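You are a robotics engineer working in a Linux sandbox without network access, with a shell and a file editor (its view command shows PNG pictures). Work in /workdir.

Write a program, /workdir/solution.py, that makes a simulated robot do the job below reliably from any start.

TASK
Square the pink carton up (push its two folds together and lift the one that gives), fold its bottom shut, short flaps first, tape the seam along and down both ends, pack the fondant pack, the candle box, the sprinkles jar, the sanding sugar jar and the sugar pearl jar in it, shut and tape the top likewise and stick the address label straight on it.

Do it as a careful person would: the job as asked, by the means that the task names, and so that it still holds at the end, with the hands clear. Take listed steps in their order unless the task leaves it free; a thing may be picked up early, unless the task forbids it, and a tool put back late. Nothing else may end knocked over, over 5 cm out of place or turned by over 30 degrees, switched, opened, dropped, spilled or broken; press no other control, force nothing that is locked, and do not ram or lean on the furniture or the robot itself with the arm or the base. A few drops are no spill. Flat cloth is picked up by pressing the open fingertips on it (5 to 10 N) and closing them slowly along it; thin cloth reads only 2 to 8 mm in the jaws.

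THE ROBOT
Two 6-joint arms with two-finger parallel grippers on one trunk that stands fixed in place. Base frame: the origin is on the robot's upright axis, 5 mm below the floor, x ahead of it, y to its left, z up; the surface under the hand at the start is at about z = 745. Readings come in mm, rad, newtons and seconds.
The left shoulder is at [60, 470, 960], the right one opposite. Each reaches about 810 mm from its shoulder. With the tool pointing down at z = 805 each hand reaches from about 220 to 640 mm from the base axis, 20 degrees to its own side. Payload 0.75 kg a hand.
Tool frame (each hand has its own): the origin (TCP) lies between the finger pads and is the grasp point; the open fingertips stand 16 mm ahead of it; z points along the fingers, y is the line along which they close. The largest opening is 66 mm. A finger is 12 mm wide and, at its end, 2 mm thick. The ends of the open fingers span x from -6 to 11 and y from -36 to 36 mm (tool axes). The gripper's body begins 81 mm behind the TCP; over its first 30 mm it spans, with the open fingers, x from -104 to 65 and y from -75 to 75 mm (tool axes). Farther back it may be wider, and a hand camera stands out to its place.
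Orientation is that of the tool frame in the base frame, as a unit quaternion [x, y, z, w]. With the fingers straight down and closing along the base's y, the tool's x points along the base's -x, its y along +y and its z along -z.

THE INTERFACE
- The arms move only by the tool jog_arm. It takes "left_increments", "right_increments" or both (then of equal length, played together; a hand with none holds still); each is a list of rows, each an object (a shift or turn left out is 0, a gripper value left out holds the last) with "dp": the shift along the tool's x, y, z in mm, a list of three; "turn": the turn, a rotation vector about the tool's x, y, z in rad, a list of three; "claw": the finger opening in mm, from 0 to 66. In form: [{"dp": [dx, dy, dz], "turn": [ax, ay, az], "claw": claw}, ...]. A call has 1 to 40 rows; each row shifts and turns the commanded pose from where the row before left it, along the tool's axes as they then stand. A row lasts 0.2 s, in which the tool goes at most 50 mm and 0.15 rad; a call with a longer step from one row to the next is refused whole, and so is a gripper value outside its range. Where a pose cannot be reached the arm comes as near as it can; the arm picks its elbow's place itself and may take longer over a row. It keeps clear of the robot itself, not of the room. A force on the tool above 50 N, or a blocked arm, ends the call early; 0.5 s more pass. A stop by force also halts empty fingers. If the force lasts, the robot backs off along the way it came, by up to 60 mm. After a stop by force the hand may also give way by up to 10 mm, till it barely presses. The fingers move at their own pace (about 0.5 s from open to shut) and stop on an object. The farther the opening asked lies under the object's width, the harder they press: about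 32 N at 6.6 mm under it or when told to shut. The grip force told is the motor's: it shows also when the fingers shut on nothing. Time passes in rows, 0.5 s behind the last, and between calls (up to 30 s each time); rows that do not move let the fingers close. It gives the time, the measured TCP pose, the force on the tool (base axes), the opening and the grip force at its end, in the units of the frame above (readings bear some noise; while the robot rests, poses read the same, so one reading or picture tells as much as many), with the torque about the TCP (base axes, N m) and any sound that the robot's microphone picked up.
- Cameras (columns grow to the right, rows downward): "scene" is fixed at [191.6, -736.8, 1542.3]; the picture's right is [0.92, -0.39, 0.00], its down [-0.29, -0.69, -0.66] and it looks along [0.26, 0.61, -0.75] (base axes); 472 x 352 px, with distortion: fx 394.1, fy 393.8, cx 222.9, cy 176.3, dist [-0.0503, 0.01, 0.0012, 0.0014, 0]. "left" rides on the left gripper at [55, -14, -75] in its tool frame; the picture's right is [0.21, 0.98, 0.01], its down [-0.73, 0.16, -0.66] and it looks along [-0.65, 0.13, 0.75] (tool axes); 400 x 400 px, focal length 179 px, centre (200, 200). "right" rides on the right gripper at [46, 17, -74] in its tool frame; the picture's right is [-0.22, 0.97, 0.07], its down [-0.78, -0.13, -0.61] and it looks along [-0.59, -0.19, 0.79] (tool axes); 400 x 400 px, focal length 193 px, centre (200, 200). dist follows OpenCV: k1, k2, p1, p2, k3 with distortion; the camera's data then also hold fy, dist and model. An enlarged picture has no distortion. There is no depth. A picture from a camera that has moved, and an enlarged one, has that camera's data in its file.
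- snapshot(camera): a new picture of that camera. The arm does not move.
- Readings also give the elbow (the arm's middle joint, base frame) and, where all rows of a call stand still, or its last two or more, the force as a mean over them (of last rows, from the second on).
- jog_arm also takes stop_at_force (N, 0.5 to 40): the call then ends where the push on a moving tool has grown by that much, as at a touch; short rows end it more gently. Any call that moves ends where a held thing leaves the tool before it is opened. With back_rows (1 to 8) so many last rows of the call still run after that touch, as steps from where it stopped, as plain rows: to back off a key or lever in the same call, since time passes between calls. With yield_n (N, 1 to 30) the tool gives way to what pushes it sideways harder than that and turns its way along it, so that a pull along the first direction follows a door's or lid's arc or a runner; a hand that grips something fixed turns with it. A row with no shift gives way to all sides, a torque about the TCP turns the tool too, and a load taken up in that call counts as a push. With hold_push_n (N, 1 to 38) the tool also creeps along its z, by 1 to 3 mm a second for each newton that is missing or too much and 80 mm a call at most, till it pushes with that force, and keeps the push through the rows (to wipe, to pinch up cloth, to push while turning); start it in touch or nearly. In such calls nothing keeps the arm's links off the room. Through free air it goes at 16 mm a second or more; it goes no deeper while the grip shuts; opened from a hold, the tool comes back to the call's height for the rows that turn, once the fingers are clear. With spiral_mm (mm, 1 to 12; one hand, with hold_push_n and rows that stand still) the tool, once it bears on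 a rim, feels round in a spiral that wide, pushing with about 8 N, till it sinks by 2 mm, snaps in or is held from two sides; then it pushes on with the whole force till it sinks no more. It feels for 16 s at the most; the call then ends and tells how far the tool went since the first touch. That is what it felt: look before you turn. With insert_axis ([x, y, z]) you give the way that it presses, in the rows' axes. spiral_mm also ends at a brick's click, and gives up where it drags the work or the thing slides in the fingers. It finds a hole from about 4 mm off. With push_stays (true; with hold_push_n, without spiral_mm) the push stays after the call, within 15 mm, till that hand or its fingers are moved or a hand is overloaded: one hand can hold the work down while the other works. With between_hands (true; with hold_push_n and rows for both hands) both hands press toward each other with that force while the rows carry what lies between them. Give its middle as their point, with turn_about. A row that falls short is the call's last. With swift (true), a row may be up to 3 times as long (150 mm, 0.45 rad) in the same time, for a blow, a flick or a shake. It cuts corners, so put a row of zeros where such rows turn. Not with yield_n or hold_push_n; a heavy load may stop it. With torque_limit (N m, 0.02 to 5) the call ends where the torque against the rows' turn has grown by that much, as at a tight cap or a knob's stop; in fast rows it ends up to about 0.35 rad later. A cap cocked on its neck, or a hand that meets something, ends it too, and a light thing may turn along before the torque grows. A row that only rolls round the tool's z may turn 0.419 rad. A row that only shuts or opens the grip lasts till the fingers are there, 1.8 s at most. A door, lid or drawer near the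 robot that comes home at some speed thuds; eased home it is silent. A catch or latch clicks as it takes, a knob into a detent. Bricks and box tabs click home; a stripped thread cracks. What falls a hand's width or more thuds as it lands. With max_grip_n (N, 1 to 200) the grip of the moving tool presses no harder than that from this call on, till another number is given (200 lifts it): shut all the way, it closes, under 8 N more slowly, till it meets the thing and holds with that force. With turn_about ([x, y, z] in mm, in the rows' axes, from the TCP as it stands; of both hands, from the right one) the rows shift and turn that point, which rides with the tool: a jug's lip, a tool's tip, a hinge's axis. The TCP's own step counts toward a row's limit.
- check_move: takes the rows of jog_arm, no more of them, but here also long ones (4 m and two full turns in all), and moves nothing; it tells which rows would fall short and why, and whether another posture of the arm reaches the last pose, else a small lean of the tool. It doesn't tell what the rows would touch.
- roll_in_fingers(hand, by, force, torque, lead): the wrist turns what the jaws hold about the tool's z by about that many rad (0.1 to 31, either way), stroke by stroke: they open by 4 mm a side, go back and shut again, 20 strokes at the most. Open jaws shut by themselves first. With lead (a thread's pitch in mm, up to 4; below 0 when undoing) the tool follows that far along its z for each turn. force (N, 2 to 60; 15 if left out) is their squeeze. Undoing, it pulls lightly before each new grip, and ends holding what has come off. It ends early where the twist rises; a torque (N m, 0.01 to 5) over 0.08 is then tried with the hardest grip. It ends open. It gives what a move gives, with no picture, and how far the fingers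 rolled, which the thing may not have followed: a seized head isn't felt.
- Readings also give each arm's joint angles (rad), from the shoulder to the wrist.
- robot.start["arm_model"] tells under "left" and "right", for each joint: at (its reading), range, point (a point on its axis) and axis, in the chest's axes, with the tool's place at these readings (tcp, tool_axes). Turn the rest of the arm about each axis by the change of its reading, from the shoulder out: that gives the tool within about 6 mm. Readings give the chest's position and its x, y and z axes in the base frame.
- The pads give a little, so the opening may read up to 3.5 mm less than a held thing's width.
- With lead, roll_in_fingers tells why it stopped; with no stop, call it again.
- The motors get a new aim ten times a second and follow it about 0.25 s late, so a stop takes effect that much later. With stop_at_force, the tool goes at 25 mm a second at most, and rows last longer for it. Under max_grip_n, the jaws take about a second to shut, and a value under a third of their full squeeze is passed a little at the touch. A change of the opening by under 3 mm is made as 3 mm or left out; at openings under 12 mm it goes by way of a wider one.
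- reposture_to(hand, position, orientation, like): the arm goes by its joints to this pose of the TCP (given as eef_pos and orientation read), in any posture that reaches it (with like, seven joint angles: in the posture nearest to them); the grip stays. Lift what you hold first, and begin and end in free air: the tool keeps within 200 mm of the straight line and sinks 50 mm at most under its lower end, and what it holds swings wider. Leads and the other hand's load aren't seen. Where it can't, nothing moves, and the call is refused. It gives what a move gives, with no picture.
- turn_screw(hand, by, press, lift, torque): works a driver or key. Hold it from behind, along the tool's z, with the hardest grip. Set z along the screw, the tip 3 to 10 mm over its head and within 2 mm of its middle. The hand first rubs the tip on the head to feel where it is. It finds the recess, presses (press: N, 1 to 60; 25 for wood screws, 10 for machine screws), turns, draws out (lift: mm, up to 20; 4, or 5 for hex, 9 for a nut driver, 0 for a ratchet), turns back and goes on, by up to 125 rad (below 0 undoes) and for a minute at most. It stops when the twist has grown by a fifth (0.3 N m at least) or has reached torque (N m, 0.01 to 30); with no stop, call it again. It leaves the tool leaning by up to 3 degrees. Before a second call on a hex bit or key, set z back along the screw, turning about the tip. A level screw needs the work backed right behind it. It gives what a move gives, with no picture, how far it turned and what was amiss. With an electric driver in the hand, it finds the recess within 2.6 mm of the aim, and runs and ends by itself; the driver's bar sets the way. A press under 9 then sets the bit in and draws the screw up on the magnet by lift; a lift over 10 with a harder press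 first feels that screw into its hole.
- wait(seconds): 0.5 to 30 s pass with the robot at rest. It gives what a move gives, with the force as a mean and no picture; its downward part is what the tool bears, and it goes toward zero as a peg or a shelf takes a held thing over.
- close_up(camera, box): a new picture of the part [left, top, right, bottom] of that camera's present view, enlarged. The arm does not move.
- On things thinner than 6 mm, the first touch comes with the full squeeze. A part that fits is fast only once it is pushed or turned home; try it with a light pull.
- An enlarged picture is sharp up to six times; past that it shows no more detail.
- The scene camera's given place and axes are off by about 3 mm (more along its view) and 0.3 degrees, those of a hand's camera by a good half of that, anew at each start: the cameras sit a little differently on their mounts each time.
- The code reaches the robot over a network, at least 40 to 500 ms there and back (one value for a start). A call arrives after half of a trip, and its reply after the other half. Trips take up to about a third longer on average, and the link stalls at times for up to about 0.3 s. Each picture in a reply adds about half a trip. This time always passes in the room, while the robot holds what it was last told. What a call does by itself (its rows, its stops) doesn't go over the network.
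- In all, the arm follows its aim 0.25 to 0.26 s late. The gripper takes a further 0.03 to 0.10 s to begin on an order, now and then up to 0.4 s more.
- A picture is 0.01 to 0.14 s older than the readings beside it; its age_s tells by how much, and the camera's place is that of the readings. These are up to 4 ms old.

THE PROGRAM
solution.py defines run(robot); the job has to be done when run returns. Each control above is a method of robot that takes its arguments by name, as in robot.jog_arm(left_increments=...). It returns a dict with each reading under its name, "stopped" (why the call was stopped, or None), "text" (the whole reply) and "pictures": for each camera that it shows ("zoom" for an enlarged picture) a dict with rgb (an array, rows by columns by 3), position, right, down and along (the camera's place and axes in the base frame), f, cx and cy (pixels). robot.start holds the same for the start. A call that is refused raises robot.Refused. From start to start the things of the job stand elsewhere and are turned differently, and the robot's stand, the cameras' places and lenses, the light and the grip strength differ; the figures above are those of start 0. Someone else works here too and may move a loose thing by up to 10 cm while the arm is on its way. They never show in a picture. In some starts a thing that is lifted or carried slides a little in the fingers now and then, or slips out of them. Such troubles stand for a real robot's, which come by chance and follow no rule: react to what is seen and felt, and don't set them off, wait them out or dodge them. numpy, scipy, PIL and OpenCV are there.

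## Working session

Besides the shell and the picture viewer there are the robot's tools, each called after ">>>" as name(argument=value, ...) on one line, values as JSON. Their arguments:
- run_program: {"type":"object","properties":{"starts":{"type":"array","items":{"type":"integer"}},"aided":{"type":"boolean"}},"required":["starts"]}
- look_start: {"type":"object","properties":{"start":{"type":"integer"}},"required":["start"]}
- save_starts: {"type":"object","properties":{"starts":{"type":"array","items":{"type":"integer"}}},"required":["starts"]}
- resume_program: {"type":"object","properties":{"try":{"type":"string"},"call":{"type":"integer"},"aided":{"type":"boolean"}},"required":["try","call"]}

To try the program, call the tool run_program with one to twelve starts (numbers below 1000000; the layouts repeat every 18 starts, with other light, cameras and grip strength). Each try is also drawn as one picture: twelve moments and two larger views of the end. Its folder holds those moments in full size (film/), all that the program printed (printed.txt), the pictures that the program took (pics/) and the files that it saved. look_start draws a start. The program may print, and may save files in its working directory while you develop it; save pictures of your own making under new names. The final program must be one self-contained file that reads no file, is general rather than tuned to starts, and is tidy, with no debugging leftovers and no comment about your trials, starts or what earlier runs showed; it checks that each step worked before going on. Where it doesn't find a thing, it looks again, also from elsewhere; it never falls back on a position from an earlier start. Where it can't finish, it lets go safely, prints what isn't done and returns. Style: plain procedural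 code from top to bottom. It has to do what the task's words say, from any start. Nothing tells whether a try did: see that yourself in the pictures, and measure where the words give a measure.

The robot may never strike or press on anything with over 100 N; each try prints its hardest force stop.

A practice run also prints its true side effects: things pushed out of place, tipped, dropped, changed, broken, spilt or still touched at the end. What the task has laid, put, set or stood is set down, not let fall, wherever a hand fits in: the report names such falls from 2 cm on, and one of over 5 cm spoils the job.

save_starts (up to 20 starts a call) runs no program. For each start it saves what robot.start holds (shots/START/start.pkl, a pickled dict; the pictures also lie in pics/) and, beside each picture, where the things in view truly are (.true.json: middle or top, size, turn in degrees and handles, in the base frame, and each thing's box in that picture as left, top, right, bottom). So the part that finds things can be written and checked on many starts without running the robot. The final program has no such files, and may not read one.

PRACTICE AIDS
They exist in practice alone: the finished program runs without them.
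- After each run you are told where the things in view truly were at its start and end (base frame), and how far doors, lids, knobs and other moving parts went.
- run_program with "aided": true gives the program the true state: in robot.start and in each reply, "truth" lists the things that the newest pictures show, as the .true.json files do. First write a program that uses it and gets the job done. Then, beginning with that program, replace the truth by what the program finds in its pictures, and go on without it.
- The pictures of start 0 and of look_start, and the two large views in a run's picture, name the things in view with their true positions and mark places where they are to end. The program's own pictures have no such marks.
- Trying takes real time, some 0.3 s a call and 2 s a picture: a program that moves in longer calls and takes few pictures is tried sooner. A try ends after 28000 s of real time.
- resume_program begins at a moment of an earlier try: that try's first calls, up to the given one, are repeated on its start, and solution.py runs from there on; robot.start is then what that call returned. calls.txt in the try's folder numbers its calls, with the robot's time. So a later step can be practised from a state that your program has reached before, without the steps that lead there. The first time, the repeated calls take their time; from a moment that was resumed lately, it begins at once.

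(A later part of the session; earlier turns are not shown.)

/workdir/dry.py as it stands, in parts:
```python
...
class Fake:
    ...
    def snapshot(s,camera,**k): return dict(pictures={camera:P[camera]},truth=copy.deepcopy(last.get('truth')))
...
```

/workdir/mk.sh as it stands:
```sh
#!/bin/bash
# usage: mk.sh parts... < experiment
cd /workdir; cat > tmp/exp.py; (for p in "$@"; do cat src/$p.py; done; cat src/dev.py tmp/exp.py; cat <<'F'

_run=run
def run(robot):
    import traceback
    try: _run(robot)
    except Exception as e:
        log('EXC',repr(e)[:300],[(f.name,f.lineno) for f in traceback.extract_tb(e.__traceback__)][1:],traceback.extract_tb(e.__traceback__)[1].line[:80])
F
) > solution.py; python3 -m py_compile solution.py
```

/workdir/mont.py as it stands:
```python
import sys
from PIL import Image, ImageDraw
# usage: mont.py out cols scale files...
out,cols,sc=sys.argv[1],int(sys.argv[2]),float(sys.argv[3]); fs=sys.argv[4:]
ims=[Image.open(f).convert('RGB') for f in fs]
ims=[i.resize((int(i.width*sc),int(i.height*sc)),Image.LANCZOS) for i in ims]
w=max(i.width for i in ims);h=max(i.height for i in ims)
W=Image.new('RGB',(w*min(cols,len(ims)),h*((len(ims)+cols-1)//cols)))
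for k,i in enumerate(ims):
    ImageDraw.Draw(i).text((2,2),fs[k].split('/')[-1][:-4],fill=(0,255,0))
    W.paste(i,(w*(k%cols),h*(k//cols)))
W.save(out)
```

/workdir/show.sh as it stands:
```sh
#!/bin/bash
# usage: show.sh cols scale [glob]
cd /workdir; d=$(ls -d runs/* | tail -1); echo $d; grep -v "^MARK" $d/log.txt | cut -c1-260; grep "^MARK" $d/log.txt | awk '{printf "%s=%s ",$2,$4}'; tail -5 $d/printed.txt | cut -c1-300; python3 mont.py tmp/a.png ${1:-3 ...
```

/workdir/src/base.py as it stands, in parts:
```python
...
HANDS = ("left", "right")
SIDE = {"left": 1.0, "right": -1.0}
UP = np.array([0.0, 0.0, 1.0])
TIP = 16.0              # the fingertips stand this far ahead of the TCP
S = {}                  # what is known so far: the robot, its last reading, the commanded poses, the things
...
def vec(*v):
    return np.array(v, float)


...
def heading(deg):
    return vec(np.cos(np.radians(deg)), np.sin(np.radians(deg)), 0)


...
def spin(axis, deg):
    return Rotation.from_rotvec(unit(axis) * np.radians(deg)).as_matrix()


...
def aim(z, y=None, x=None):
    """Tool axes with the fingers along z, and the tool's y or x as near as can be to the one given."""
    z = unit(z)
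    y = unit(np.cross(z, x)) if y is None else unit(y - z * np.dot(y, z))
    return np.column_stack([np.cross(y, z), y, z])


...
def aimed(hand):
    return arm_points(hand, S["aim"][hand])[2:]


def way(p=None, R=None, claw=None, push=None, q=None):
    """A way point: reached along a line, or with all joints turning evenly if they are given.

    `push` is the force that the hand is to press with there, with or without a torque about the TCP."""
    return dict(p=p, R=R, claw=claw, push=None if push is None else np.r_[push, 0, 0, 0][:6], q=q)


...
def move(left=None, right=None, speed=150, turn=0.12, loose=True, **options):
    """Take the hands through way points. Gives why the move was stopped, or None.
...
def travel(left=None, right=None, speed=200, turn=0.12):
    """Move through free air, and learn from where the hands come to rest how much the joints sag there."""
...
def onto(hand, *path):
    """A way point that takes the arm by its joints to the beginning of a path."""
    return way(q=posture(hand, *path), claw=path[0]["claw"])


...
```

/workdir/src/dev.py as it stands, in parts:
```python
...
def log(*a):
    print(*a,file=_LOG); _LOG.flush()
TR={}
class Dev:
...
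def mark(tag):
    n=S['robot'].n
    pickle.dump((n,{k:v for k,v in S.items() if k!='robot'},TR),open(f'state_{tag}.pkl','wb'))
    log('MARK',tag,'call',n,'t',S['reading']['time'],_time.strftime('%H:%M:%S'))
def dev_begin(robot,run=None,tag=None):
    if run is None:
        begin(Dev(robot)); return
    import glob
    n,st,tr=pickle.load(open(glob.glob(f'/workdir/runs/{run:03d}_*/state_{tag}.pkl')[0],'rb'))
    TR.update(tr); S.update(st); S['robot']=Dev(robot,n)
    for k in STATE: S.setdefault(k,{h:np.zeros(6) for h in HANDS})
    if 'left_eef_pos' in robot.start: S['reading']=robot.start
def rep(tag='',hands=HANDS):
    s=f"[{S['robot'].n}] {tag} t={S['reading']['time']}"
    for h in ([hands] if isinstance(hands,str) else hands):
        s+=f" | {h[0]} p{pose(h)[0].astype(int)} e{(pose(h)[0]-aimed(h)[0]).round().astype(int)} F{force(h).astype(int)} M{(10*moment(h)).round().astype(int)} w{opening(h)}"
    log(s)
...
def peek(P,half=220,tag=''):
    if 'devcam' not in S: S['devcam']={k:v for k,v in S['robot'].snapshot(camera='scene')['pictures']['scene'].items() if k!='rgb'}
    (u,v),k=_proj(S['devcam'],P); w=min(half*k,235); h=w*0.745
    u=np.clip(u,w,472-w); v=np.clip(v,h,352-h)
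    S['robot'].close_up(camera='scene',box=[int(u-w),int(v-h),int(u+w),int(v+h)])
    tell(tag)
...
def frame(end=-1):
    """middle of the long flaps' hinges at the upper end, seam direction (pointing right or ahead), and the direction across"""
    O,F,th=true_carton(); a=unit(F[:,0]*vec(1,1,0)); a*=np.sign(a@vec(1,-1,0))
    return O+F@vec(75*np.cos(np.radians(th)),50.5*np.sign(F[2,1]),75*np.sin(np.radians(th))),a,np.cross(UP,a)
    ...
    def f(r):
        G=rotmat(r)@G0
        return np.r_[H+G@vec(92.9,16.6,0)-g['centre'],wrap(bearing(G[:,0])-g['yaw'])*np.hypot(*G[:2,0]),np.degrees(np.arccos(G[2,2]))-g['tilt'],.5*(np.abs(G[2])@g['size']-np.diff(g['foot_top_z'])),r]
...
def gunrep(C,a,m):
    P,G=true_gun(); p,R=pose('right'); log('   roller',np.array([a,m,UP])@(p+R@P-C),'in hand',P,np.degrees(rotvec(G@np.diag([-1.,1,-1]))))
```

View /workdir/tmp/a.png

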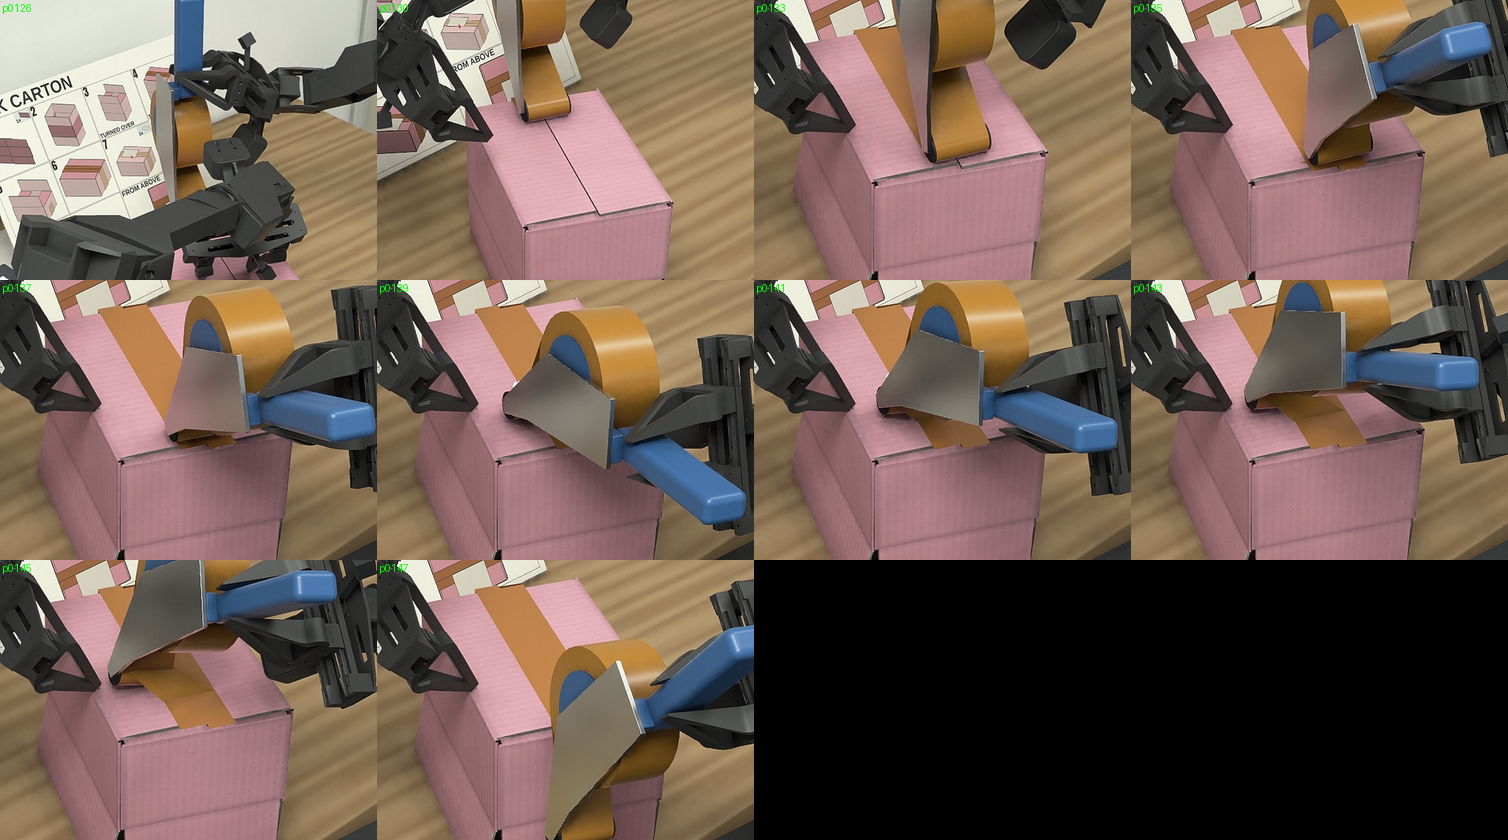

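```bash
cd /workdir; ./mk.sh base <<'E'
def run(robot):
    dev_begin(robot,41,'c133'); T=S['T']; robot=S['robot']
    C,a,m=S['fr']; P0,G0=S['gun']
    rp=lambda:'blue tape gun' in TR and gunrep(C,a,m)
    def gun(s,z,lean,f=(0,0)):
        G=spin(m,-lean)@np.column_stack([-UP,a,-m]); R=G@G0.T; F=f[0]*a+f[1]*UP
        return way(C+s*a+z*UP-R@P0,R,push=np.r_[F,np.cross(R@P0/1000,F)])
    for ww in ([gun(-112,15,20,(-1,-2)),gun(-140,14,30,(-1,0))],[gun(-140,0,46,(-1,0)),gun(-134,-20,48,(0,-1))],[gun(-125,-28,48,(3,-1))],[gun(-125,-55,48,(4,-2))],[gun(-126,-55,38,(4,-2))],[gun(-130,-57,28,(4,-2))],[gun(-134,-57,18,(4,-2))]):
        move(right=ww,speed=50); rep('','right'); peek(C-90*a,160); rp(); mark(f'c{robot.n}')
    move(right=gun(-180,-30,30)); peek(C-90*a,160); mark('cut')
E
python3 dry.py 41 133
```

```text
dry ok
```

>>> resume_program(try="041_start6", call=133, aided=true)

```text
start 6: the program ran to its end; ended at 251 s after 16 calls; force stops 0; side effects: order carton back bottom is still touched; order gun is still touched; picture: runs/042_start6/film.png
truly, at the start (base frame, mm): pink carton middle [432.0, -75.0, 740.0], turned -91.0 degrees; fondant pack middle [306.0, 216.0, 754.0], turned 5.0 degrees; pink carton inside top [387.0, -74.0, 817.0], turned -91.0 degrees; candle box middle [445.0, 245.0, 751.0], turned 86.0 degrees; sprinkles jar middle [333.0, 128.0, 772.0], turned -109.0 degrees; sanding sugar jar middle [458.0, 92.0, 772.0], turned 113.0 degrees; sugar pearl jar middle [368.0, 320.0, 772.0], turned 46.0 degrees; address label middle [582.0, 206.0, 813.0], turned -80.0 degrees; pink carton left bottom flap middle [348.0, -38.0, 747.0], turned to 0.0 degrees (shut 90.0, open 0.0); pink carton front bottom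 flap middle [343.0, -73.0, 740.0], turned to 0.0 degrees (shut 90.0, open 0.0); pink carton back bottom flap middle [339.0, -223.0, 749.0], turned to 0.0 degrees (shut 90.0, open 0.0); pink carton left wall middle [433.0, -40.0, 747.0], turned to 2.0 degrees (shut 90.0, open 0.0); pink carton back wall middle [428.0, -225.0, 749.0], turned to 178.0 degrees (shut 90.0, open 0.0); pink carton left top flap middle [518.0, -42.0, 747.0], turned to 0.0 degrees (shut 90.0, open 0.0); pink carton front top flap middle [521.0, -78.0, 740.0], turned to 0.0 degrees (shut 90.0, open 0.0); label feeder middle [608.0, 210.0, 776.0], turned -80.0 degrees
truly, at the end (base frame, mm): pink carton middle [375.0, -105.0, 865.0], turned -13.0 degrees; fondant pack middle [306.0, 216.0, 754.0], turned 5.0 degrees; pink carton inside top [393.0, -30.0, 909.0], turned -13.0 degrees; candle box middle [445.0, 245.0, 751.0], turned 86.0 degrees; sprinkles jar middle [292.0, 340.0, 772.0], turned -108.0 degrees; sanding sugar jar middle [462.0, 351.0, 772.0], turned 113.0 degrees; sugar pearl jar middle [368.0, 320.0, 772.0], turned 46.0 degrees; address label middle [582.0, 206.0, 813.0], turned -80.0 degrees; pink carton back bottom flap middle [408.0, 6.0, 915.0], turned to 90.2 degrees (shut 90.0, open 0.0); pink carton back wall middle [416.0, 43.0, 864.0], turned to 92.5 degrees (shut 90.0, open 0.0); blue tape gun middle [193.0, 20.0, 1033.0], turned -20.0 degrees; pink carton left bottom flap middle [324.0, -16.0, 911.0], turned to 89.9 degrees (shut 90.0, open 0.0); pink carton right bottom flap middle [468.0, -46.0, 911.0], turned to 89.9 degrees (shut 90.0, open 0.0); pink carton front bottom flap middle [384.0, -68.0, 915.0], turned to 90.2 degrees (shut 90.0, open 0.0); pink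 carton left wall middle [287.0, -6.0, 864.0], turned to 87.5 degrees (shut 90.0, open 0.0); pink carton back top flap middle [418.0, 49.0, 776.0], turned to -10.5 degrees (shut 90.0, open 0.0)
truly, parts that move: pink carton left bottom flap turns from 90 (shut) to 0 (open) degrees: 0 at the start, 0 to 90 on the way, 89.9 at the end; pink carton front bottom flap turns from 90 (shut) to 0 (open) degrees: 0 at the start, 0 to 90.3 on the way, 90.2 at the end; pink carton back bottom flap turns from 90 (shut) to 0 (open) degrees: 0 at the start, 0 to 90.2 on the way, 90.2 at the end; pink carton left wall turns from 90 (shut) to 0 (open) degrees: 2 at the start, 2 to 87.5 on the way, 87.5 at the end; pink carton back wall turns from 90 (shut) to 0 (open) degrees: 178 at the start, 92.5 to 178 on the way, 92.5 at the end; pink carton left top flap turns from 90 (shut) to 0 (open) degrees: 0 at the start, -0.1 to 0 on the way, -0.1 at the end; pink carton front top flap turns from 90 (shut) to 0 (open) degrees: 0 at the start, 0 to 0 on the way, 0 at the end; pink carton right bottom flap turns from 90 (shut) to 0 (open) degrees: 90 at the start, 89.9 to 90 on the way, 89.9 at the end
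```

```bash
cd /workdir; ./show.sh 4 0.8 | grep -v TRUE
```

```text
runs/042_start6
  [134] heard: rip
[134]  t=238.1 | r p[ 196   35 1104] e[-4  3  3] F[ 4 10 -9] M[2 2 1] w21.7
   roller [-142.6   -6.3   18.4] in hand [-171.   -29.8  -58.1] [  1.9 -14.1   0.8]
[136]  t=240.9 | r p[ 156   45 1040] e[-1  2  0] F[0 0 1] M[-1  5  0] w21.7
   roller [-132.4   -6.6  -18.2] in hand [-172.4  -30.1  -56.7] [  1.1 -13.7   1.4]
[138]  t=242.3 | r p[ 171   41 1032] e[5 1 0] F[-4  1  2] M[ 0  8 -2] w22.7
   roller [-127.4   -6.8  -34. ] in hand [-169.6  -44.9  -56.1] [ -1.7 -14.5   5.5]
  [140] heard: snap, rip
[140]  t=244.0 | r p[ 174   41 1004] e[ 7  1 -1] F[-3  2  2] M[0 9 0] w23.1
   roller [-127.2   -7.1  -62.9] in hand [-168.1  -49.5  -54.5] [ -2.1 -14.4   6.8]
  [142] heard: snap
[142]  t=245.9 | r p[ 196   37 1026] e[5 3 4] F[-5  0 -8] M[1 4 1] w23.1
   roller [-130.5   -4.6  -55.2] in hand [-166.6  -50.8  -57.4] [ -1.7 -15.2   7. ]
[144]  t=247.8 | r p[ 217   32 1040] e[1 4 8] F[-7  1 -5] M[ 0  5 -2] w23.1
   roller [-138.1   -3.8  -50.2] in hand [-164.9  -50.7  -59.5] [ -2.1 -16.1   6.4]
[146]  t=249.4 | r p[ 242   23 1052] e[ 0  3 13] F[-7  1 -3] M[ 0  5 -1] w23.1
   roller [-144.5   -4.6  -45. ] in hand [-164.   -54.3  -61.1] [ -2.2 -16.8   6.8]
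c135=135 c137=137 c139=139 c141=141 c143=143 c145=145 c147=147 cut=149 
```

View /workdir/tmp/a.png

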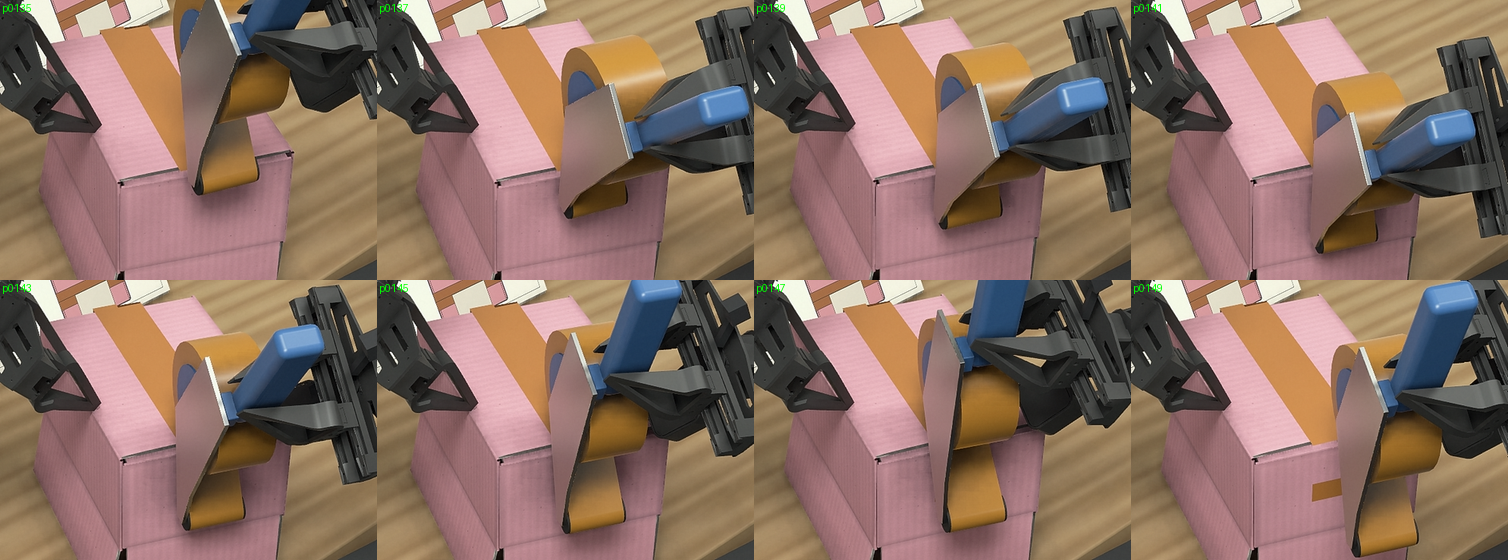

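```bash
cd /workdir; python3 -c "
from PIL import Image
a=Image.open('runs/042_start6/p0149.png'); print(a.size); a.crop((100,120,400,352)).resize((900,696),Image.LANCZOS).save('tmp/a.png')"; cat tools.py | head -60
```

```text
(472, 351)
import pickle,json,glob
exec(open('/workdir/src/base.py').read())
np.set_printoptions(precision=1,suppress=True,linewidth=200)
def truth(st):
    d={}
    for c in ['scene','left','right']:
        for t in json.load(open(f'/workdir/shots/{st}/pics/000_{c}.true.json'))['things']: d[t['name'].replace('pink carton ','')]=t
    return d
def start(st): return pickle.load(open(f'/workdir/shots/{st}/start.pkl','rb'))
def proj(c,P):
    d=np.asarray(P,float)-c['position']; z=np.maximum(d@c['along'],1e-3); x=d@c['right']/z; y=d@c['down']/z
    if 'dist' in c:
        k1,k2,p1,p2,k3=c['dist']; r=x*x+y*y; g=1+k1*r+k2*r*r+k3*r**3
        x,y=x*g+2*p1*x*y+p2*(r+2*x*x),y*g+p1*(r+2*y*y)+2*p2*x*y
    return np.stack([c['cx']+c['f']*x,c['cy']+c.get('fy',c['f'])*y],-1)
def rdir(run): return sorted(glob.glob(f'/workdir/runs/{run:03d}_*' if isinstance(run,int) else f'/workdir/runs/{run}'))[0]
def recs(run):
    out={}
    with open(rdir(run)+'/rec.pkl','rb') as f:
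        while True:
            try: r=pickle.load(f); out[r[0]]=r
            except EOFError: return out
def pic(run,n,R=None):
    R=R or recs(run); c=dict(next(iter(R[n][3]['pics'].values())))
    c['rgb']=cv2.imread(rdir(run)+f'/p{n:04d}.png')[:,:,::-1].copy(); return c
def filepic(f):
    c={k:(np.array(v) if isinstance(v,list) else v) for k,v in json.load(open(f+'.json')).items()}; c['rgb']=cv2.imread(f+'.png')[:,:,::-1].copy(); return c
def rect(c,O,u,v,ur,vr,s=0.5,grid=20):
    U,V=np.meshgrid(np.arange(ur[0],ur[1],s),np.arange(vr[1],vr[0],-s))
    uv=proj(c,O+U[...,None]*u+V[...,None]*v).astype(np.float32)
    im=cv2.remap(c['rgb'],uv[...,0],uv[...,1],cv2.INTER_LINEAR)
    if grid:
        im[(np.abs(wrap(U,grid))<s/2+1e-6)&(np.abs(wrap(V,5*s))<s/2+1e-6)]=(0,255,0); im[(np.abs(wrap(V,grid))<s/2+1e-6)&(np.abs(wrap(U,5*s))<s/2+1e-6)]=(0,255,0)
        for x in range(int(ur[0])//grid*grid+grid,int(ur[1]),grid): cv2.putText(im,str(x),(int((x-ur[0])/s)-8,10),0,0.3,(255,255,255))
        for x in range(int(vr[0])//grid*grid+grid,int(vr[1]),grid): cv2.putText(im,str(x),(0,int((vr[1]-x)/s)+3),0,0.3,(255,255,255))
    return im
def out(im): cv2.imwrite('/workdir/tmp/a.png',np.ascontiguousarray(im[:,:,::-1]))
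```

View /workdir/tmp/a.png

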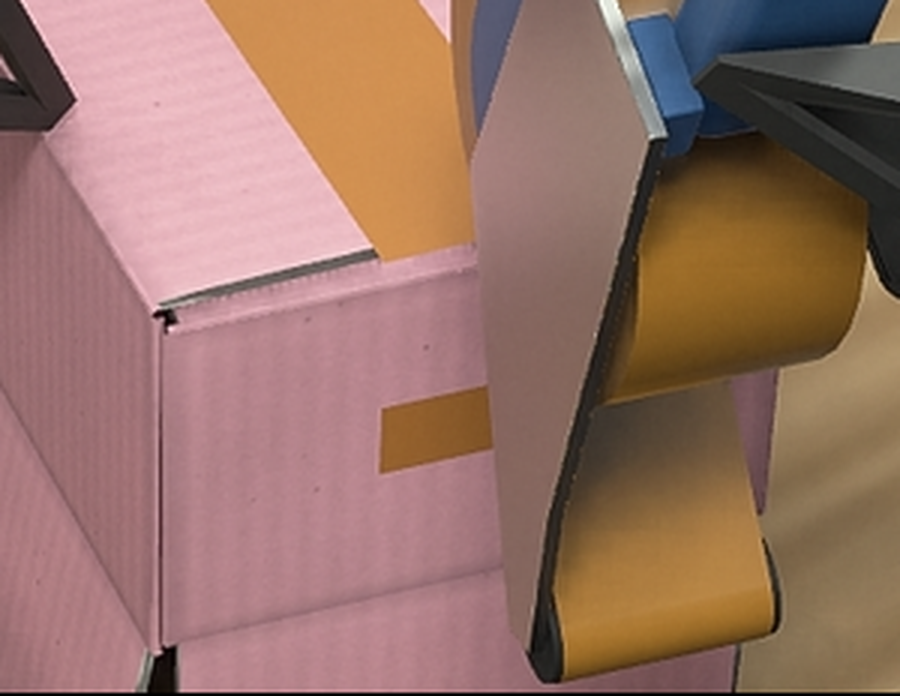

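```bash
cd /workdir; ./mk.sh base <<'E'
def run(robot):
    dev_begin(robot,41,'c133'); T=S['T']; robot=S['robot']
    C,a,m=S['fr']; P0,G0=S['gun']
    rp=lambda:'blue tape gun' in TR and gunrep(C,a,m)
    def gun(s,z,lean,f=(0,0)):
        G=spin(m,-lean)@np.column_stack([-UP,a,-m]); R=G@G0.T; F=f[0]*a+f[1]*UP
        return way(C+s*a+z*UP-R@P0,R,push=np.r_[F,np.cross(R@P0/1000,F)])
    for ww in ([gun(-112,15,20,(-1,-2)),gun(-140,14,35,(-1,0))],[gun(-150,0,55,(-1,0)),gun(-140,-30,64,(0,-1))],[gun(-125,-36,64,(2,-1))],[gun(-125,-60,64,(3,-2))],[gun(-125,-60,54,(3,-2))],[gun(-126,-60,46,(3,-2))],[gun(-127,-60,38,(3,-2))],[gun(-130,-60,28,(3,-2))]):
        move(right=ww,speed=50); rep('','right'); peek(C-90*a,160); rp(); mark(f'c{robot.n}')
    move(right=[gun(-180,-30,30),gun(-200,40,0)]); p,R=aimed('right'); move(right=way(p-150*m+50*a)); peek(C-90*a,160); mark('cut')
    p,R=aimed('left'); move(left=[way(p+60*UP)])
    R=aim(-m-.5*UP+.0*a,x=a); travel(left=onto('left',way(C+130*a+120*m+50*UP,R,62))); robot.snapshot(camera='left')
E
python3 dry.py 41 133
```

```text
dry ok
```

>>> resume_program(try="041_start6", call=133, aided=true)

```text
start 6: the program ran to its end; ended at 262 s after 21 calls; force stops 0; side effects: order gun is still touched; picture: runs/043_start6/film.png
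truly, at the start (base frame, mm): pink carton middle [432.0, -75.0, 740.0], turned -91.0 degrees; fondant pack middle [306.0, 216.0, 754.0], turned 5.0 degrees; pink carton inside top [387.0, -74.0, 817.0], turned -91.0 degrees; candle box middle [445.0, 245.0, 751.0], turned 86.0 degrees; sprinkles jar middle [333.0, 128.0, 772.0], turned -109.0 degrees; sanding sugar jar middle [458.0, 92.0, 772.0], turned 113.0 degrees; sugar pearl jar middle [368.0, 320.0, 772.0], turned 46.0 degrees; address label middle [582.0, 206.0, 813.0], turned -80.0 degrees; pink carton left bottom flap middle [348.0, -38.0, 747.0], turned to 0.0 degrees (shut 90.0, open 0.0); pink carton front bottom flap middle [343.0, -73.0, 740.0], turned to 0.0 degrees (shut 90.0, open 0.0); pink carton back bottom flap middle [339.0, -223.0, 749.0], turned to 0.0 degrees (shut 90.0, open 0.0); pink carton left wall middle [433.0, -40.0, 747.0], turned to 2.0 degrees (shut 90.0, open 0.0); pink carton back wall middle [428.0, -225.0, 749.0], turned to 178.0 degrees (shut 90.0, open 0.0); pink carton left top flap middle [518.0, -42.0, 747.0], turned to 0.0 degrees (shut 90.0, open 0.0); pink carton front top flap middle [521.0, -78.0, 740.0], turned to 0.0 degrees (shut 90.0, open 0.0); label feeder middle [608.0, 210.0, 776.0], turned -80.0 degrees
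truly, at the end (base frame, mm): pink carton middle [373.0, -101.0, 865.0], turned -14.0 degrees; fondant pack middle [306.0, 216.0, 754.0], turned 5.0 degrees; pink carton inside top [391.0, -27.0, 909.0], turned -14.0 degrees; candle box middle [445.0, 245.0, 751.0], turned 86.0 degrees; sprinkles jar middle [292.0, 340.0, 772.0], turned -108.0 degrees; sanding sugar jar middle [462.0, 351.0, 772.0], turned 113.0 degrees; sugar pearl jar middle [368.0, 320.0, 772.0], turned 46.0 degrees; address label middle [582.0, 206.0, 813.0], turned -80.0 degrees; blue tape gun middle [256.0, -152.0, 1094.0], turned 174.0 degrees; pink carton left bottom flap middle [322.0, -12.0, 912.0], turned to 89.9 degrees (shut 90.0, open 0.0); pink carton front bottom flap middle [382.0, -64.0, 915.0], turned to 90.2 degrees (shut 90.0, open 0.0); leaflet middle [783.0, -65.0, 871.0], turned -82.0 degrees; pink carton right wall middle [503.0, -54.0, 865.0], turned to 87.4 degrees (shut 90.0, open 0.0); pink carton left wall middle [286.0, -1.0, 865.0], turned to 87.4 degrees (shut 90.0, open 0.0); pink carton back bottom flap middle [406.0, 9.0, 915.0], turned to 90.2 degrees (shut 90.0, open 0.0); label feeder middle [608.0, 210.0, 776.0], turned -80.0 degrees
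truly, parts that move: pink carton left bottom flap turns from 90 (shut) to 0 (open) degrees: 0 at the start, 0 to 90 on the way, 89.9 at the end; pink carton front bottom flap turns from 90 (shut) to 0 (open) degrees: 0 at the start, 0 to 90.3 on the way, 90.2 at the end; pink carton back bottom flap turns from 90 (shut) to 0 (open) degrees: 0 at the start, 0 to 90.2 on the way, 90.2 at the end; pink carton left wall turns from 90 (shut) to 0 (open) degrees: 2 at the start, 2 to 87.4 on the way, 87.4 at the end; pink carton back wall turns from 90 (shut) to 0 (open) degrees: 178 at the start, 92.6 to 178 on the way, 92.6 at the end; pink carton left top flap turns from 90 (shut) to 0 (open) degrees: 0 at the start, 0 to 0 on the way, 0 at the end; pink carton front top flap turns from 90 (shut) to 0 (open) degrees: 0 at the start, 0 to 0 on the way, 0 at the end; pink carton back top flap turns from 90 (shut) to 0 (open) degrees: -10.3 at the start, -10.4 to -1.6 on the way, -1.6 at the end
```

```bash
cd /workdir; ./show.sh 4 0.8 | grep -v TRUE
```

```text
runs/043_start6
  [134] heard: rip
[134]  t=238.3 | r p[ 182   38 1098] e[-4  3  3] F[ 3  9 -8] M[0 3 0] w21.7
   roller [-143.8   -6.    17.2] in hand [-171.2  -31.6  -58.2] [  1.6 -14.1   1.5]
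[136]  t=242.2 | r p[118  55 994] e[1 1 0] F[1 0 1] M[-2  4  0] w21.7
   roller [-134.2   -6.8  -26.2] in hand [-174.   -28.1  -56.5] [  0.5 -13.8   1.4]
  [138] heard: rip
[138]  t=243.6 | r p[128  52 988] e[-3  2  0] F[-4  2  2] M[-1  6 -2] w21.8
   roller [-125.1   -5.6  -34. ] in hand [-173.4  -31.   -57.3] [  0.3 -14.2   2.1]
  [140] heard: rip
[140]  t=245.2 | r p[132  51 962] e[ 0  1 -2] F[-5 -3  2] M[0 8 0] w22.0
   roller [-124.4   -9.2  -63.8] in hand [-172.   -35.6  -58.8] [ -0.6 -15.    3.2]
[142]  t=247.1 | r p[156  46 982] e[ 4  1 -5] F[ -2   9 -11] M[ 4  6 -1] w22.3
   roller [-124.7   -9.4  -68. ] in hand [-169.7  -39.8  -57.7] [ -1.1 -15.    4.2]
[144]  t=248.8 | r p[175  40 998] e[ 5  1 -6] F[ -3   4 -11] M[4 4 0] w22.3
   roller [-124.   -10.3  -66.5] in hand [-168.8  -40.1  -57.5] [ -0.8 -14.8   4.3]
[146]  t=250.5 | r p[ 191   37 1019] e[1 2 2] F[ -4   1 -10] M[2 3 1] w22.3
   roller [-129.6   -7.4  -58.9] in hand [-168.   -42.2  -58.2] [ -0.2 -15.1   4.5]
[148]  t=252.2 | r p[ 213   31 1037] e[-3  4  7] F[-7  0 -6] M[ 1  5 -1] w22.3
   roller [-135.5   -4.3  -52.3] in hand [-167.8  -42.1  -58. ] [ -1.8 -15.6   4. ]
  [150] heard: snap
  [154] left hand out of reach, approached as far as the arm can: row 15 (row 15: the arm can't take that pose from this posture; short by 12.0 mm and 0.087 rad)
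EXC Failed('a hand was stopped on its way: out of reach') [('run', 445), ('travel', 279)] R=aim(-m-.5*UP+.0*a,x=a); travel(left=onto('left',way(C+130*a+120*m+50*UP,R,62))
c135=135 c137=137 c139=139 c141=141 c143=143 c145=145 c147=147 c149=149 cut=152 
```

View /workdir/tmp/a.png

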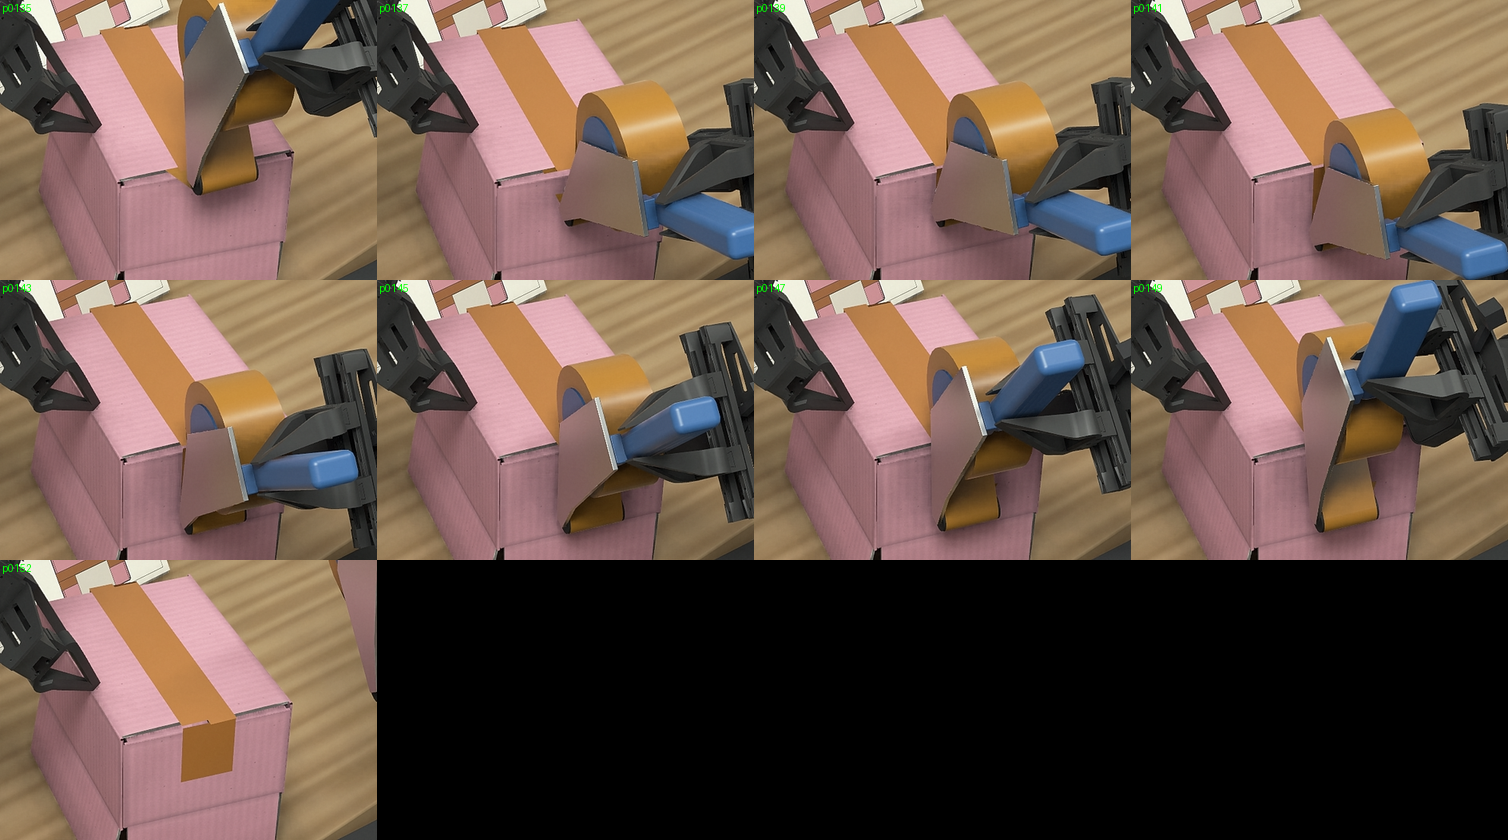

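```bash
cd /workdir; ls runs/039_start6 | head -30; for r in 039 036 035; do echo "=== $r"; sed -n '/^def run(robot)/,/^_run=run/p' runs/${r}_start6/solution.py | head -42 | grep -v '^$' | sed '/^_run/,$d'; done; cat dry.py
```

```text
calls.txt
film
film.png
log.txt
p0120.png
p0124.png
p0128.png
p0131.png
p0133.png
p0135.png
p0137.png
p0139.png
p0141.png
p0143.png
pics
printed.txt
rec.pkl
solution.py
state_anchor.pkl
state_c131.pkl
state_c133.pkl
state_c135.pkl
state_c137.pkl
state_c139.pkl
state_c141.pkl
state_cut.pkl
state_grip.pkl
state_pre.pkl
state_top.pkl
=== 039
def run(robot):
    dev_begin(robot,37,'hold'); T=S['T']; robot=S['robot']
    C,a,m=S['fr']=frame()
    u=heading(30); v=np.cross(UP,u); H=vec(520,-491,T+29)
    R=aim(-UP,x=-u)@spin(vec(0,1,0),15); p=H+45*u-6*UP
    foot=H+232*u-40*v-29*UP
    up=[way(p*vec(1,1,0)+vec(-100*t,0,T+(Q@(p-foot))[2]),Q@R) for t in (.25,.5,.75,1) for Q in [spin(UP,-50*t)@spin(v,20*t)@spin(u,70*t)]]
    travel(right=onto('right',way(p+120*UP,R,45),way(p,R),*up))
    move(right=[way(p),way(claw=0),way(claw=0)],speed=80); rep('','right'); peek(H+100*u,200); mark('grip')
    P0,G0=vec(-187,-33.5,-6)@spin(vec(0,1,0),15),spin(vec(0,1,0),-15)@np.diag([-1.,1,-1]); S['gun']=P0,G0; log(P0)
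    rp=lambda:'blue tape gun' in TR and gunrep(C,a,m)
    rp(); move(right=up+[way(up[-1]['p']+200*UP)],speed=100)
    def gun(s,z,lean,f=(0,0)):
        G=spin(m,-lean)@np.column_stack([-UP,a,-m]); R=G@G0.T; F=f[0]*a+f[1]*UP
        return way(C+s*a+z*UP-R@P0,R,push=np.r_[F,np.cross(R@P0/1000,F)])
    w=[gun(150,-55,-15),gun(125,-55,-15,(-2,0)),gun(125,-30,-15,(-2,0)),gun(125,0,-15,(-2,0)),gun(122,10,-12,(-2,-3)),gun(113,14,-10,(0,-6)),gun(80,14,-10,(0,-8)),gun(60,14,-10,(0,-12))]
    travel(right=onto('right',dict(w[0],p=w[0]['p']-130*m+30*UP),*w)); travel(right=w[0]); rep('','right'); peek(C+120*a+100*UP,250); rp(); mark('pre')
    move(right=w[1:],speed=40); rep('','right'); mark('top')
    p,R=aimed('left'); move(left=[way(p+40*UP-20*a),way(p+60*UP-40*a+90*m)])
    R=aim(-m-UP,x=-UP); p=C+60*m+1.5*UP-16*R[:,2]
    travel(left=onto('left',way(p+50*UP+30*m,R,62),way(p,R))); peek(C,200); rp(); move(left=way(p+2*UP,push=-15*UP),speed=60); rep(); mark('anchor')
    for ww in ([gun(-100,14,-5,(0,-8))],[gun(-113,14,50,(0,-3)),gun(-122,10,55,(2,-2)),gun(-125,0,58,(3,0))],[gun(-125,-55,58,(4,0))],[gun(-125,-55,48,(4,0))],[gun(-127,-55,40,(4,0))],[gun(-130,-55,30,(4,0))]):
        move(right=ww,speed=50); rep('','right'); peek(C-90*a,160); rp(); mark(f'c{robot.n}')
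    move(right=gun(-160,-30,40)); peek(C-90*a,160); mark('cut')
=== 036
def run(robot):
    dev_begin(robot,35,'locked'); T=S['T']
    C,a,m=frame()
    travel(left=way(aimed('left')[0]+vec(0,60,120)),right=way(aimed('right')[0]+vec(0,-150,80)))
    R=aim(.6*a-UP,x=-a); p=C+76.5*m-20*a+50*UP; C1=vec(400,-20,C[2]); turn=wrap(-15-bearing(a))
    swing=[way(C+(C1-C)*t+spin(UP,turn*t)@(p-C)+z*UP,spin(UP,turn*t)@R) for t,z in ((0,5),(.25,5),(.5,5),(.75,5),(1,5),(1,0))]
    travel(left=onto('left',way(p+60*UP,R,50),*swing)); move(left=[way(p,R),way(claw=0)]); rep()
    move(left=swing,speed=80); rep(); peek(C,200); mark('turned')
    C,a,m=frame()
    if abs(bearing(a))>60: C,a,m=C1,heading(-15),heading(75)
    def long(h,t,f=0):
        e=-SIDE[h]*m; R=aim(e-UP,x=-UP); s,c=np.sin(np.radians(t)),np.cos(np.radians(t))
        return way(C+(55*s-3*c-76.5)*e+(55*c+5*s)*UP-16*R[:,2],R,0,push=f*(c*e-s*UP))
    w=[long('right',t,f) for t,f in ((10,0),(30,0),(50,7),(70,8),(90,18))]; travel(right=[onto('right',dict(w[0],p=w[0]['p']+40*UP-40*m),*w),w[0]])
    move(right=w,speed=60); rep(); peek(C,200); mark('A')
    p,R=aimed('left'); move(left=[way(claw=30),way(p+70*UP)],speed=80)
    w=[long('left',t,f) for t,f in ((-20,0),(0,0),(25,6),(50,7),(70,8),(90,14))]; travel(left=[onto('left',dict(w[0],p=w[0]['p']+60*UP+20*m),*w),w[0]])
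    move(left=w,speed=60); rep(); peek(C,200); mark('B')
    move(**{h:[long(h,60),way(long(h,60)['p']+80*UP+60*SIDE[h]*m)] for h in HANDS}); peek(C,200); mark('tent'); log(S['aim'])
=== 035
def run(robot):
    dev_begin(robot,27,'out175'); T=S['T']
    travel(**{h:way(aimed(h)[0]+vec(-20,100*SIDE[h],50)) for h in HANDS})
    C,a,m=frame()
    def tip(h,r,z,roll,claw,f=0):
        e=SIDE[h]*a; R=aim(e*np.cos(np.radians(27))-np.sin(np.radians(27))*UP,x=-UP); s=np.sign(R[:,1]@m); R=spin(R[:,2],-SIDE[h]*roll)@R
        return way(C+(r-110)*e-30*m+z*UP-R@vec(0,s*(claw/2+1),16),R,claw,push=-f*UP)
    arc=lambda h,t,f:tip(h,48*np.sin(np.radians(t))-3*np.cos(np.radians(t)),48*np.cos(np.radians(t))+3*np.sin(np.radians(t)),20,66,f)
    w={h:[arc(h,*t) for t in ((-30,0),(20,0),(50,2),(75,4),(100,9))] for h in HANDS}
    lock={h:[tip(h,*k) for k in ((47,-7,50,66,10),(47,-9,75,58,11),(47,-10,90,48,12),(36,-8,90,30,11),(22,-5,90,14,11),(22,0,90,40,0),(-30,15,90,40,0))] for h in HANDS}
    travel(**{h:onto(h,dict(w[h][0],p=w[h][0]['p']+20*UP),*w[h],*lock[h]) for h in HANDS}); travel(**{h:w[h][0] for h in HANDS})
    log(S['aim']); move(**w,speed=60); rep(); peek(C,200); mark('short')
    for i in (0,1,2,3,4):
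        move(**{h:lock[h][i] for h in HANDS},speed=40); rep(); peek(C,200)
    move(**{h:lock[h][5:] for h in HANDS},speed=60); rep(); peek(C,200)
    log(S['aim']); mark('locked')
"""dry.py run call : play solution.py on an ideal robot from that moment (truth frozen)"""
import sys,os,runpy,copy,shutil
sys.path.insert(0,'/workdir')
from tools import *
run,call=int(sys.argv[1]),int(sys.argv[2])
if call:
    R=recs(run); tr={}; pics={}
    rd=next((R[n][3] for n in sorted(R,key=lambda n:(n>call,abs(n-call))) if 'left_eef_pos' in R[n][3]))
    last=next((R[n][3] for n in sorted(R,key=lambda n:(n>call+1,abs(n-call))) if R[n][3].get('truth')),{})
else: rd=start(run); last={'truth':[dict(t) for t in truth(run).values()]}; rd['truth']=last['truth']
P=start(6)['pictures']
class Fake:
    class Refused(Exception): pass
    def __init__(s): s.start=copy.deepcopy(rd); s.r=copy.deepcopy(rd); s.r.pop('pictures',None); s.r.pop('truth',None)
    def jog_arm(s,**k):
        G=g['run'].__globals__; s.r=dict(s.r,stopped=None,text='')
        for h in HANDS:
            p,Rm=G['S']['command'][h]; q=np.delete(np.array(s.r[h+'_joint angles']),2)
            for row in k.get(h+'_increments',[]):
                if np.linalg.norm(row['dp'])>50 or np.linalg.norm(row['turn'])>.15: raise s.Refused(str(row))
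                p=p+Rm@row['dp']; Rm=Rm@rotmat(row['turn']); q=joints_for(h,p,Rm,q)
                if 'claw' in row: s.r[h+'_gripper_width']=row['claw']
            s.r[h+'_eef_pos']=p; s.r[h+'_orientation']=Rotation.from_matrix(Rm).as_quat(); s.r[h+'_joint angles']=np.insert(q,2,0)
        return s.r
    def wait(s,**k): return s.r
    def snapshot(s,camera,**k): return dict(pictures={camera:P[camera]},truth=copy.deepcopy(last.get('truth')))
    def close_up(s,camera,**k): return dict(pictures={'zoom':P[camera]},truth=copy.deepcopy(last.get('truth')))
shutil.rmtree('/tmp/dry',ignore_errors=True); os.makedirs('/tmp/dry'); os.chdir('/tmp/dry')
g=runpy.run_path('/workdir/solution.py'); g['run'](Fake())
L=open('log.txt').read().split('\n'); print('\n'.join(L if len(sys.argv)>3 else [l for l in L if l.startswith('EXC')]) or 'dry ok')
```

```bash
cd /workdir; ./mk.sh base <<'E'
def run(robot):
    dev_begin(robot,43,'cut'); T=S['T']; robot=S['robot']
    p,R=aimed('left'); move(left=[way(p+60*UP+60*S['fr'][2])])
    u=heading(30); v=np.cross(UP,u); H=vec(520,-491,T+29)
    R=aim(-UP,x=-u)@spin(vec(0,1,0),15); p=H+45*u-6*UP
    foot=H+232*u-40*v-29*UP
    up=[way(p*vec(1,1,0)+vec(-100*t,0,T+(Q@(p-foot))[2]+12*t),Q@R) for t in (1,.75,.5,.25,0) for Q in [spin(UP,-50*t)@spin(v,20*t)@spin(u,70*t)]]
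    travel(right=onto('right',dict(up[0],p=up[0]['p']+200*UP),*up)); move(right=up,speed=100); rep(); peek(H+100*u,200)
    move(right=[way(claw=45),way(p+120*UP)],speed=100); peek(H+50*u,250); peek(S['fr'][0],200); mark('returned')
    C,a,m=frame(); K=C-55*UP
    def hold(h,t,pitch,z,gap=0,f=0,sg=1):
        Q=spin(m,sg*t); e=-SIDE[h]*m; R=Q@aim(e*np.cos(np.radians(pitch))-UP*np.sin(np.radians(pitch)),x=UP)
        return way(vec(K[0],K[1],z)-(78+gap)*e-TIP*R[:,2],R,66,push=f*e)
    for sg in (1,-1):
        w={h:[hold(h,0,12,K[2],40),hold(h,0,12,K[2]),hold(h,0,12,K[2],0,14),hold(h,0,5,T+200,0,14)]+[hold(h,t,0,T+200,0,14,sg) for t in range(30,181,30)]+[hold(h,180,-25,T+75,0,14,sg),hold(h,180,-25,T+56,0,14,sg)] for h in HANDS}
        try:
            st={h:onto(h,*w[h]) for h in HANDS}; log(sg,{h:st[h]['q'] for h in HANDS}); break
        except Failed as e: log(sg,e)
    travel(**{h:onto(h,hold(h,0,12,K[2]+80,90),*w[h]) for h in HANDS}); travel(**{h:w[h][0] for h in HANDS})
    for i,j in ((1,3),(3,4),(4,7),(7,10),(10,12)):
        log(move(**{h:w[h][i:j] for h in HANDS},speed=80,turn=.1)); rep(); peek(K+40*UP,240); mark(f'c{robot.n}')
    move(**{h:[hold(h,180,-25,T+58,0,0,sg),hold(h,180,-25,T+80,60,0,sg)] for h in HANDS}); peek(K,200); mark('upright')
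E
python3 dry.py 43 152 v | grep -v "^MARK\|TRUE"
```

```text
[155]  t=256.7 | l p[ 430  101 1000] e[ 4 -1 10] F[-4  5 19] M[0 7 1] w61.7 | r p[ 558 -465  768] e[0 3 7] F[ 5  8 -5] M[-2  1 -1] w22.3
1 {'left': array([ 0.4,  0.8,  1.7, -1.6, -1.3, -2.4]), 'right': array([ 0.4,  0.5,  2.3, -1. , -1.2, -2.9])}
None
[162]  t=256.7 | l p[364  17 867] e[-52 -43   5] F[-4  5 19] M[0 7 1] w66.0 | r p[355 -99 868] e[-18  23   6] F[ 5  8 -5] M[-2  1 -1] w66.0
None
[164]  t=256.7 | l p[363  23 949] e[-53 -37   9] F[-4  5 19] M[0 7 1] w66.0 | r p[ 350 -106  947] e[-23  16   8] F[ 5  8 -5] M[-2  1 -1] w66.0
None
[166]  t=256.7 | l p[363  23 936] e[-53 -38  -2] F[-4  5 19] M[0 7 1] w66.0 | r p[ 351 -105  936] e[-22  16  -3] F[ 5  8 -5] M[-2  1 -1] w66.0
None
[168]  t=256.7 | l p[363  23 936] e[-53 -38  -2] F[-4  5 19] M[0 7 1] w66.0 | r p[ 351 -105  936] e[-22  16  -3] F[ 5  8 -5] M[-2  1 -1] w66.0
None
[170]  t=256.7 | l p[363  14 809] e[-53 -45   7] F[-4  5 19] M[0 7 1] w66.0 | r p[356 -94 812] e[-17  26  11] F[ 5  8 -5] M[-2  1 -1] w66.0
```

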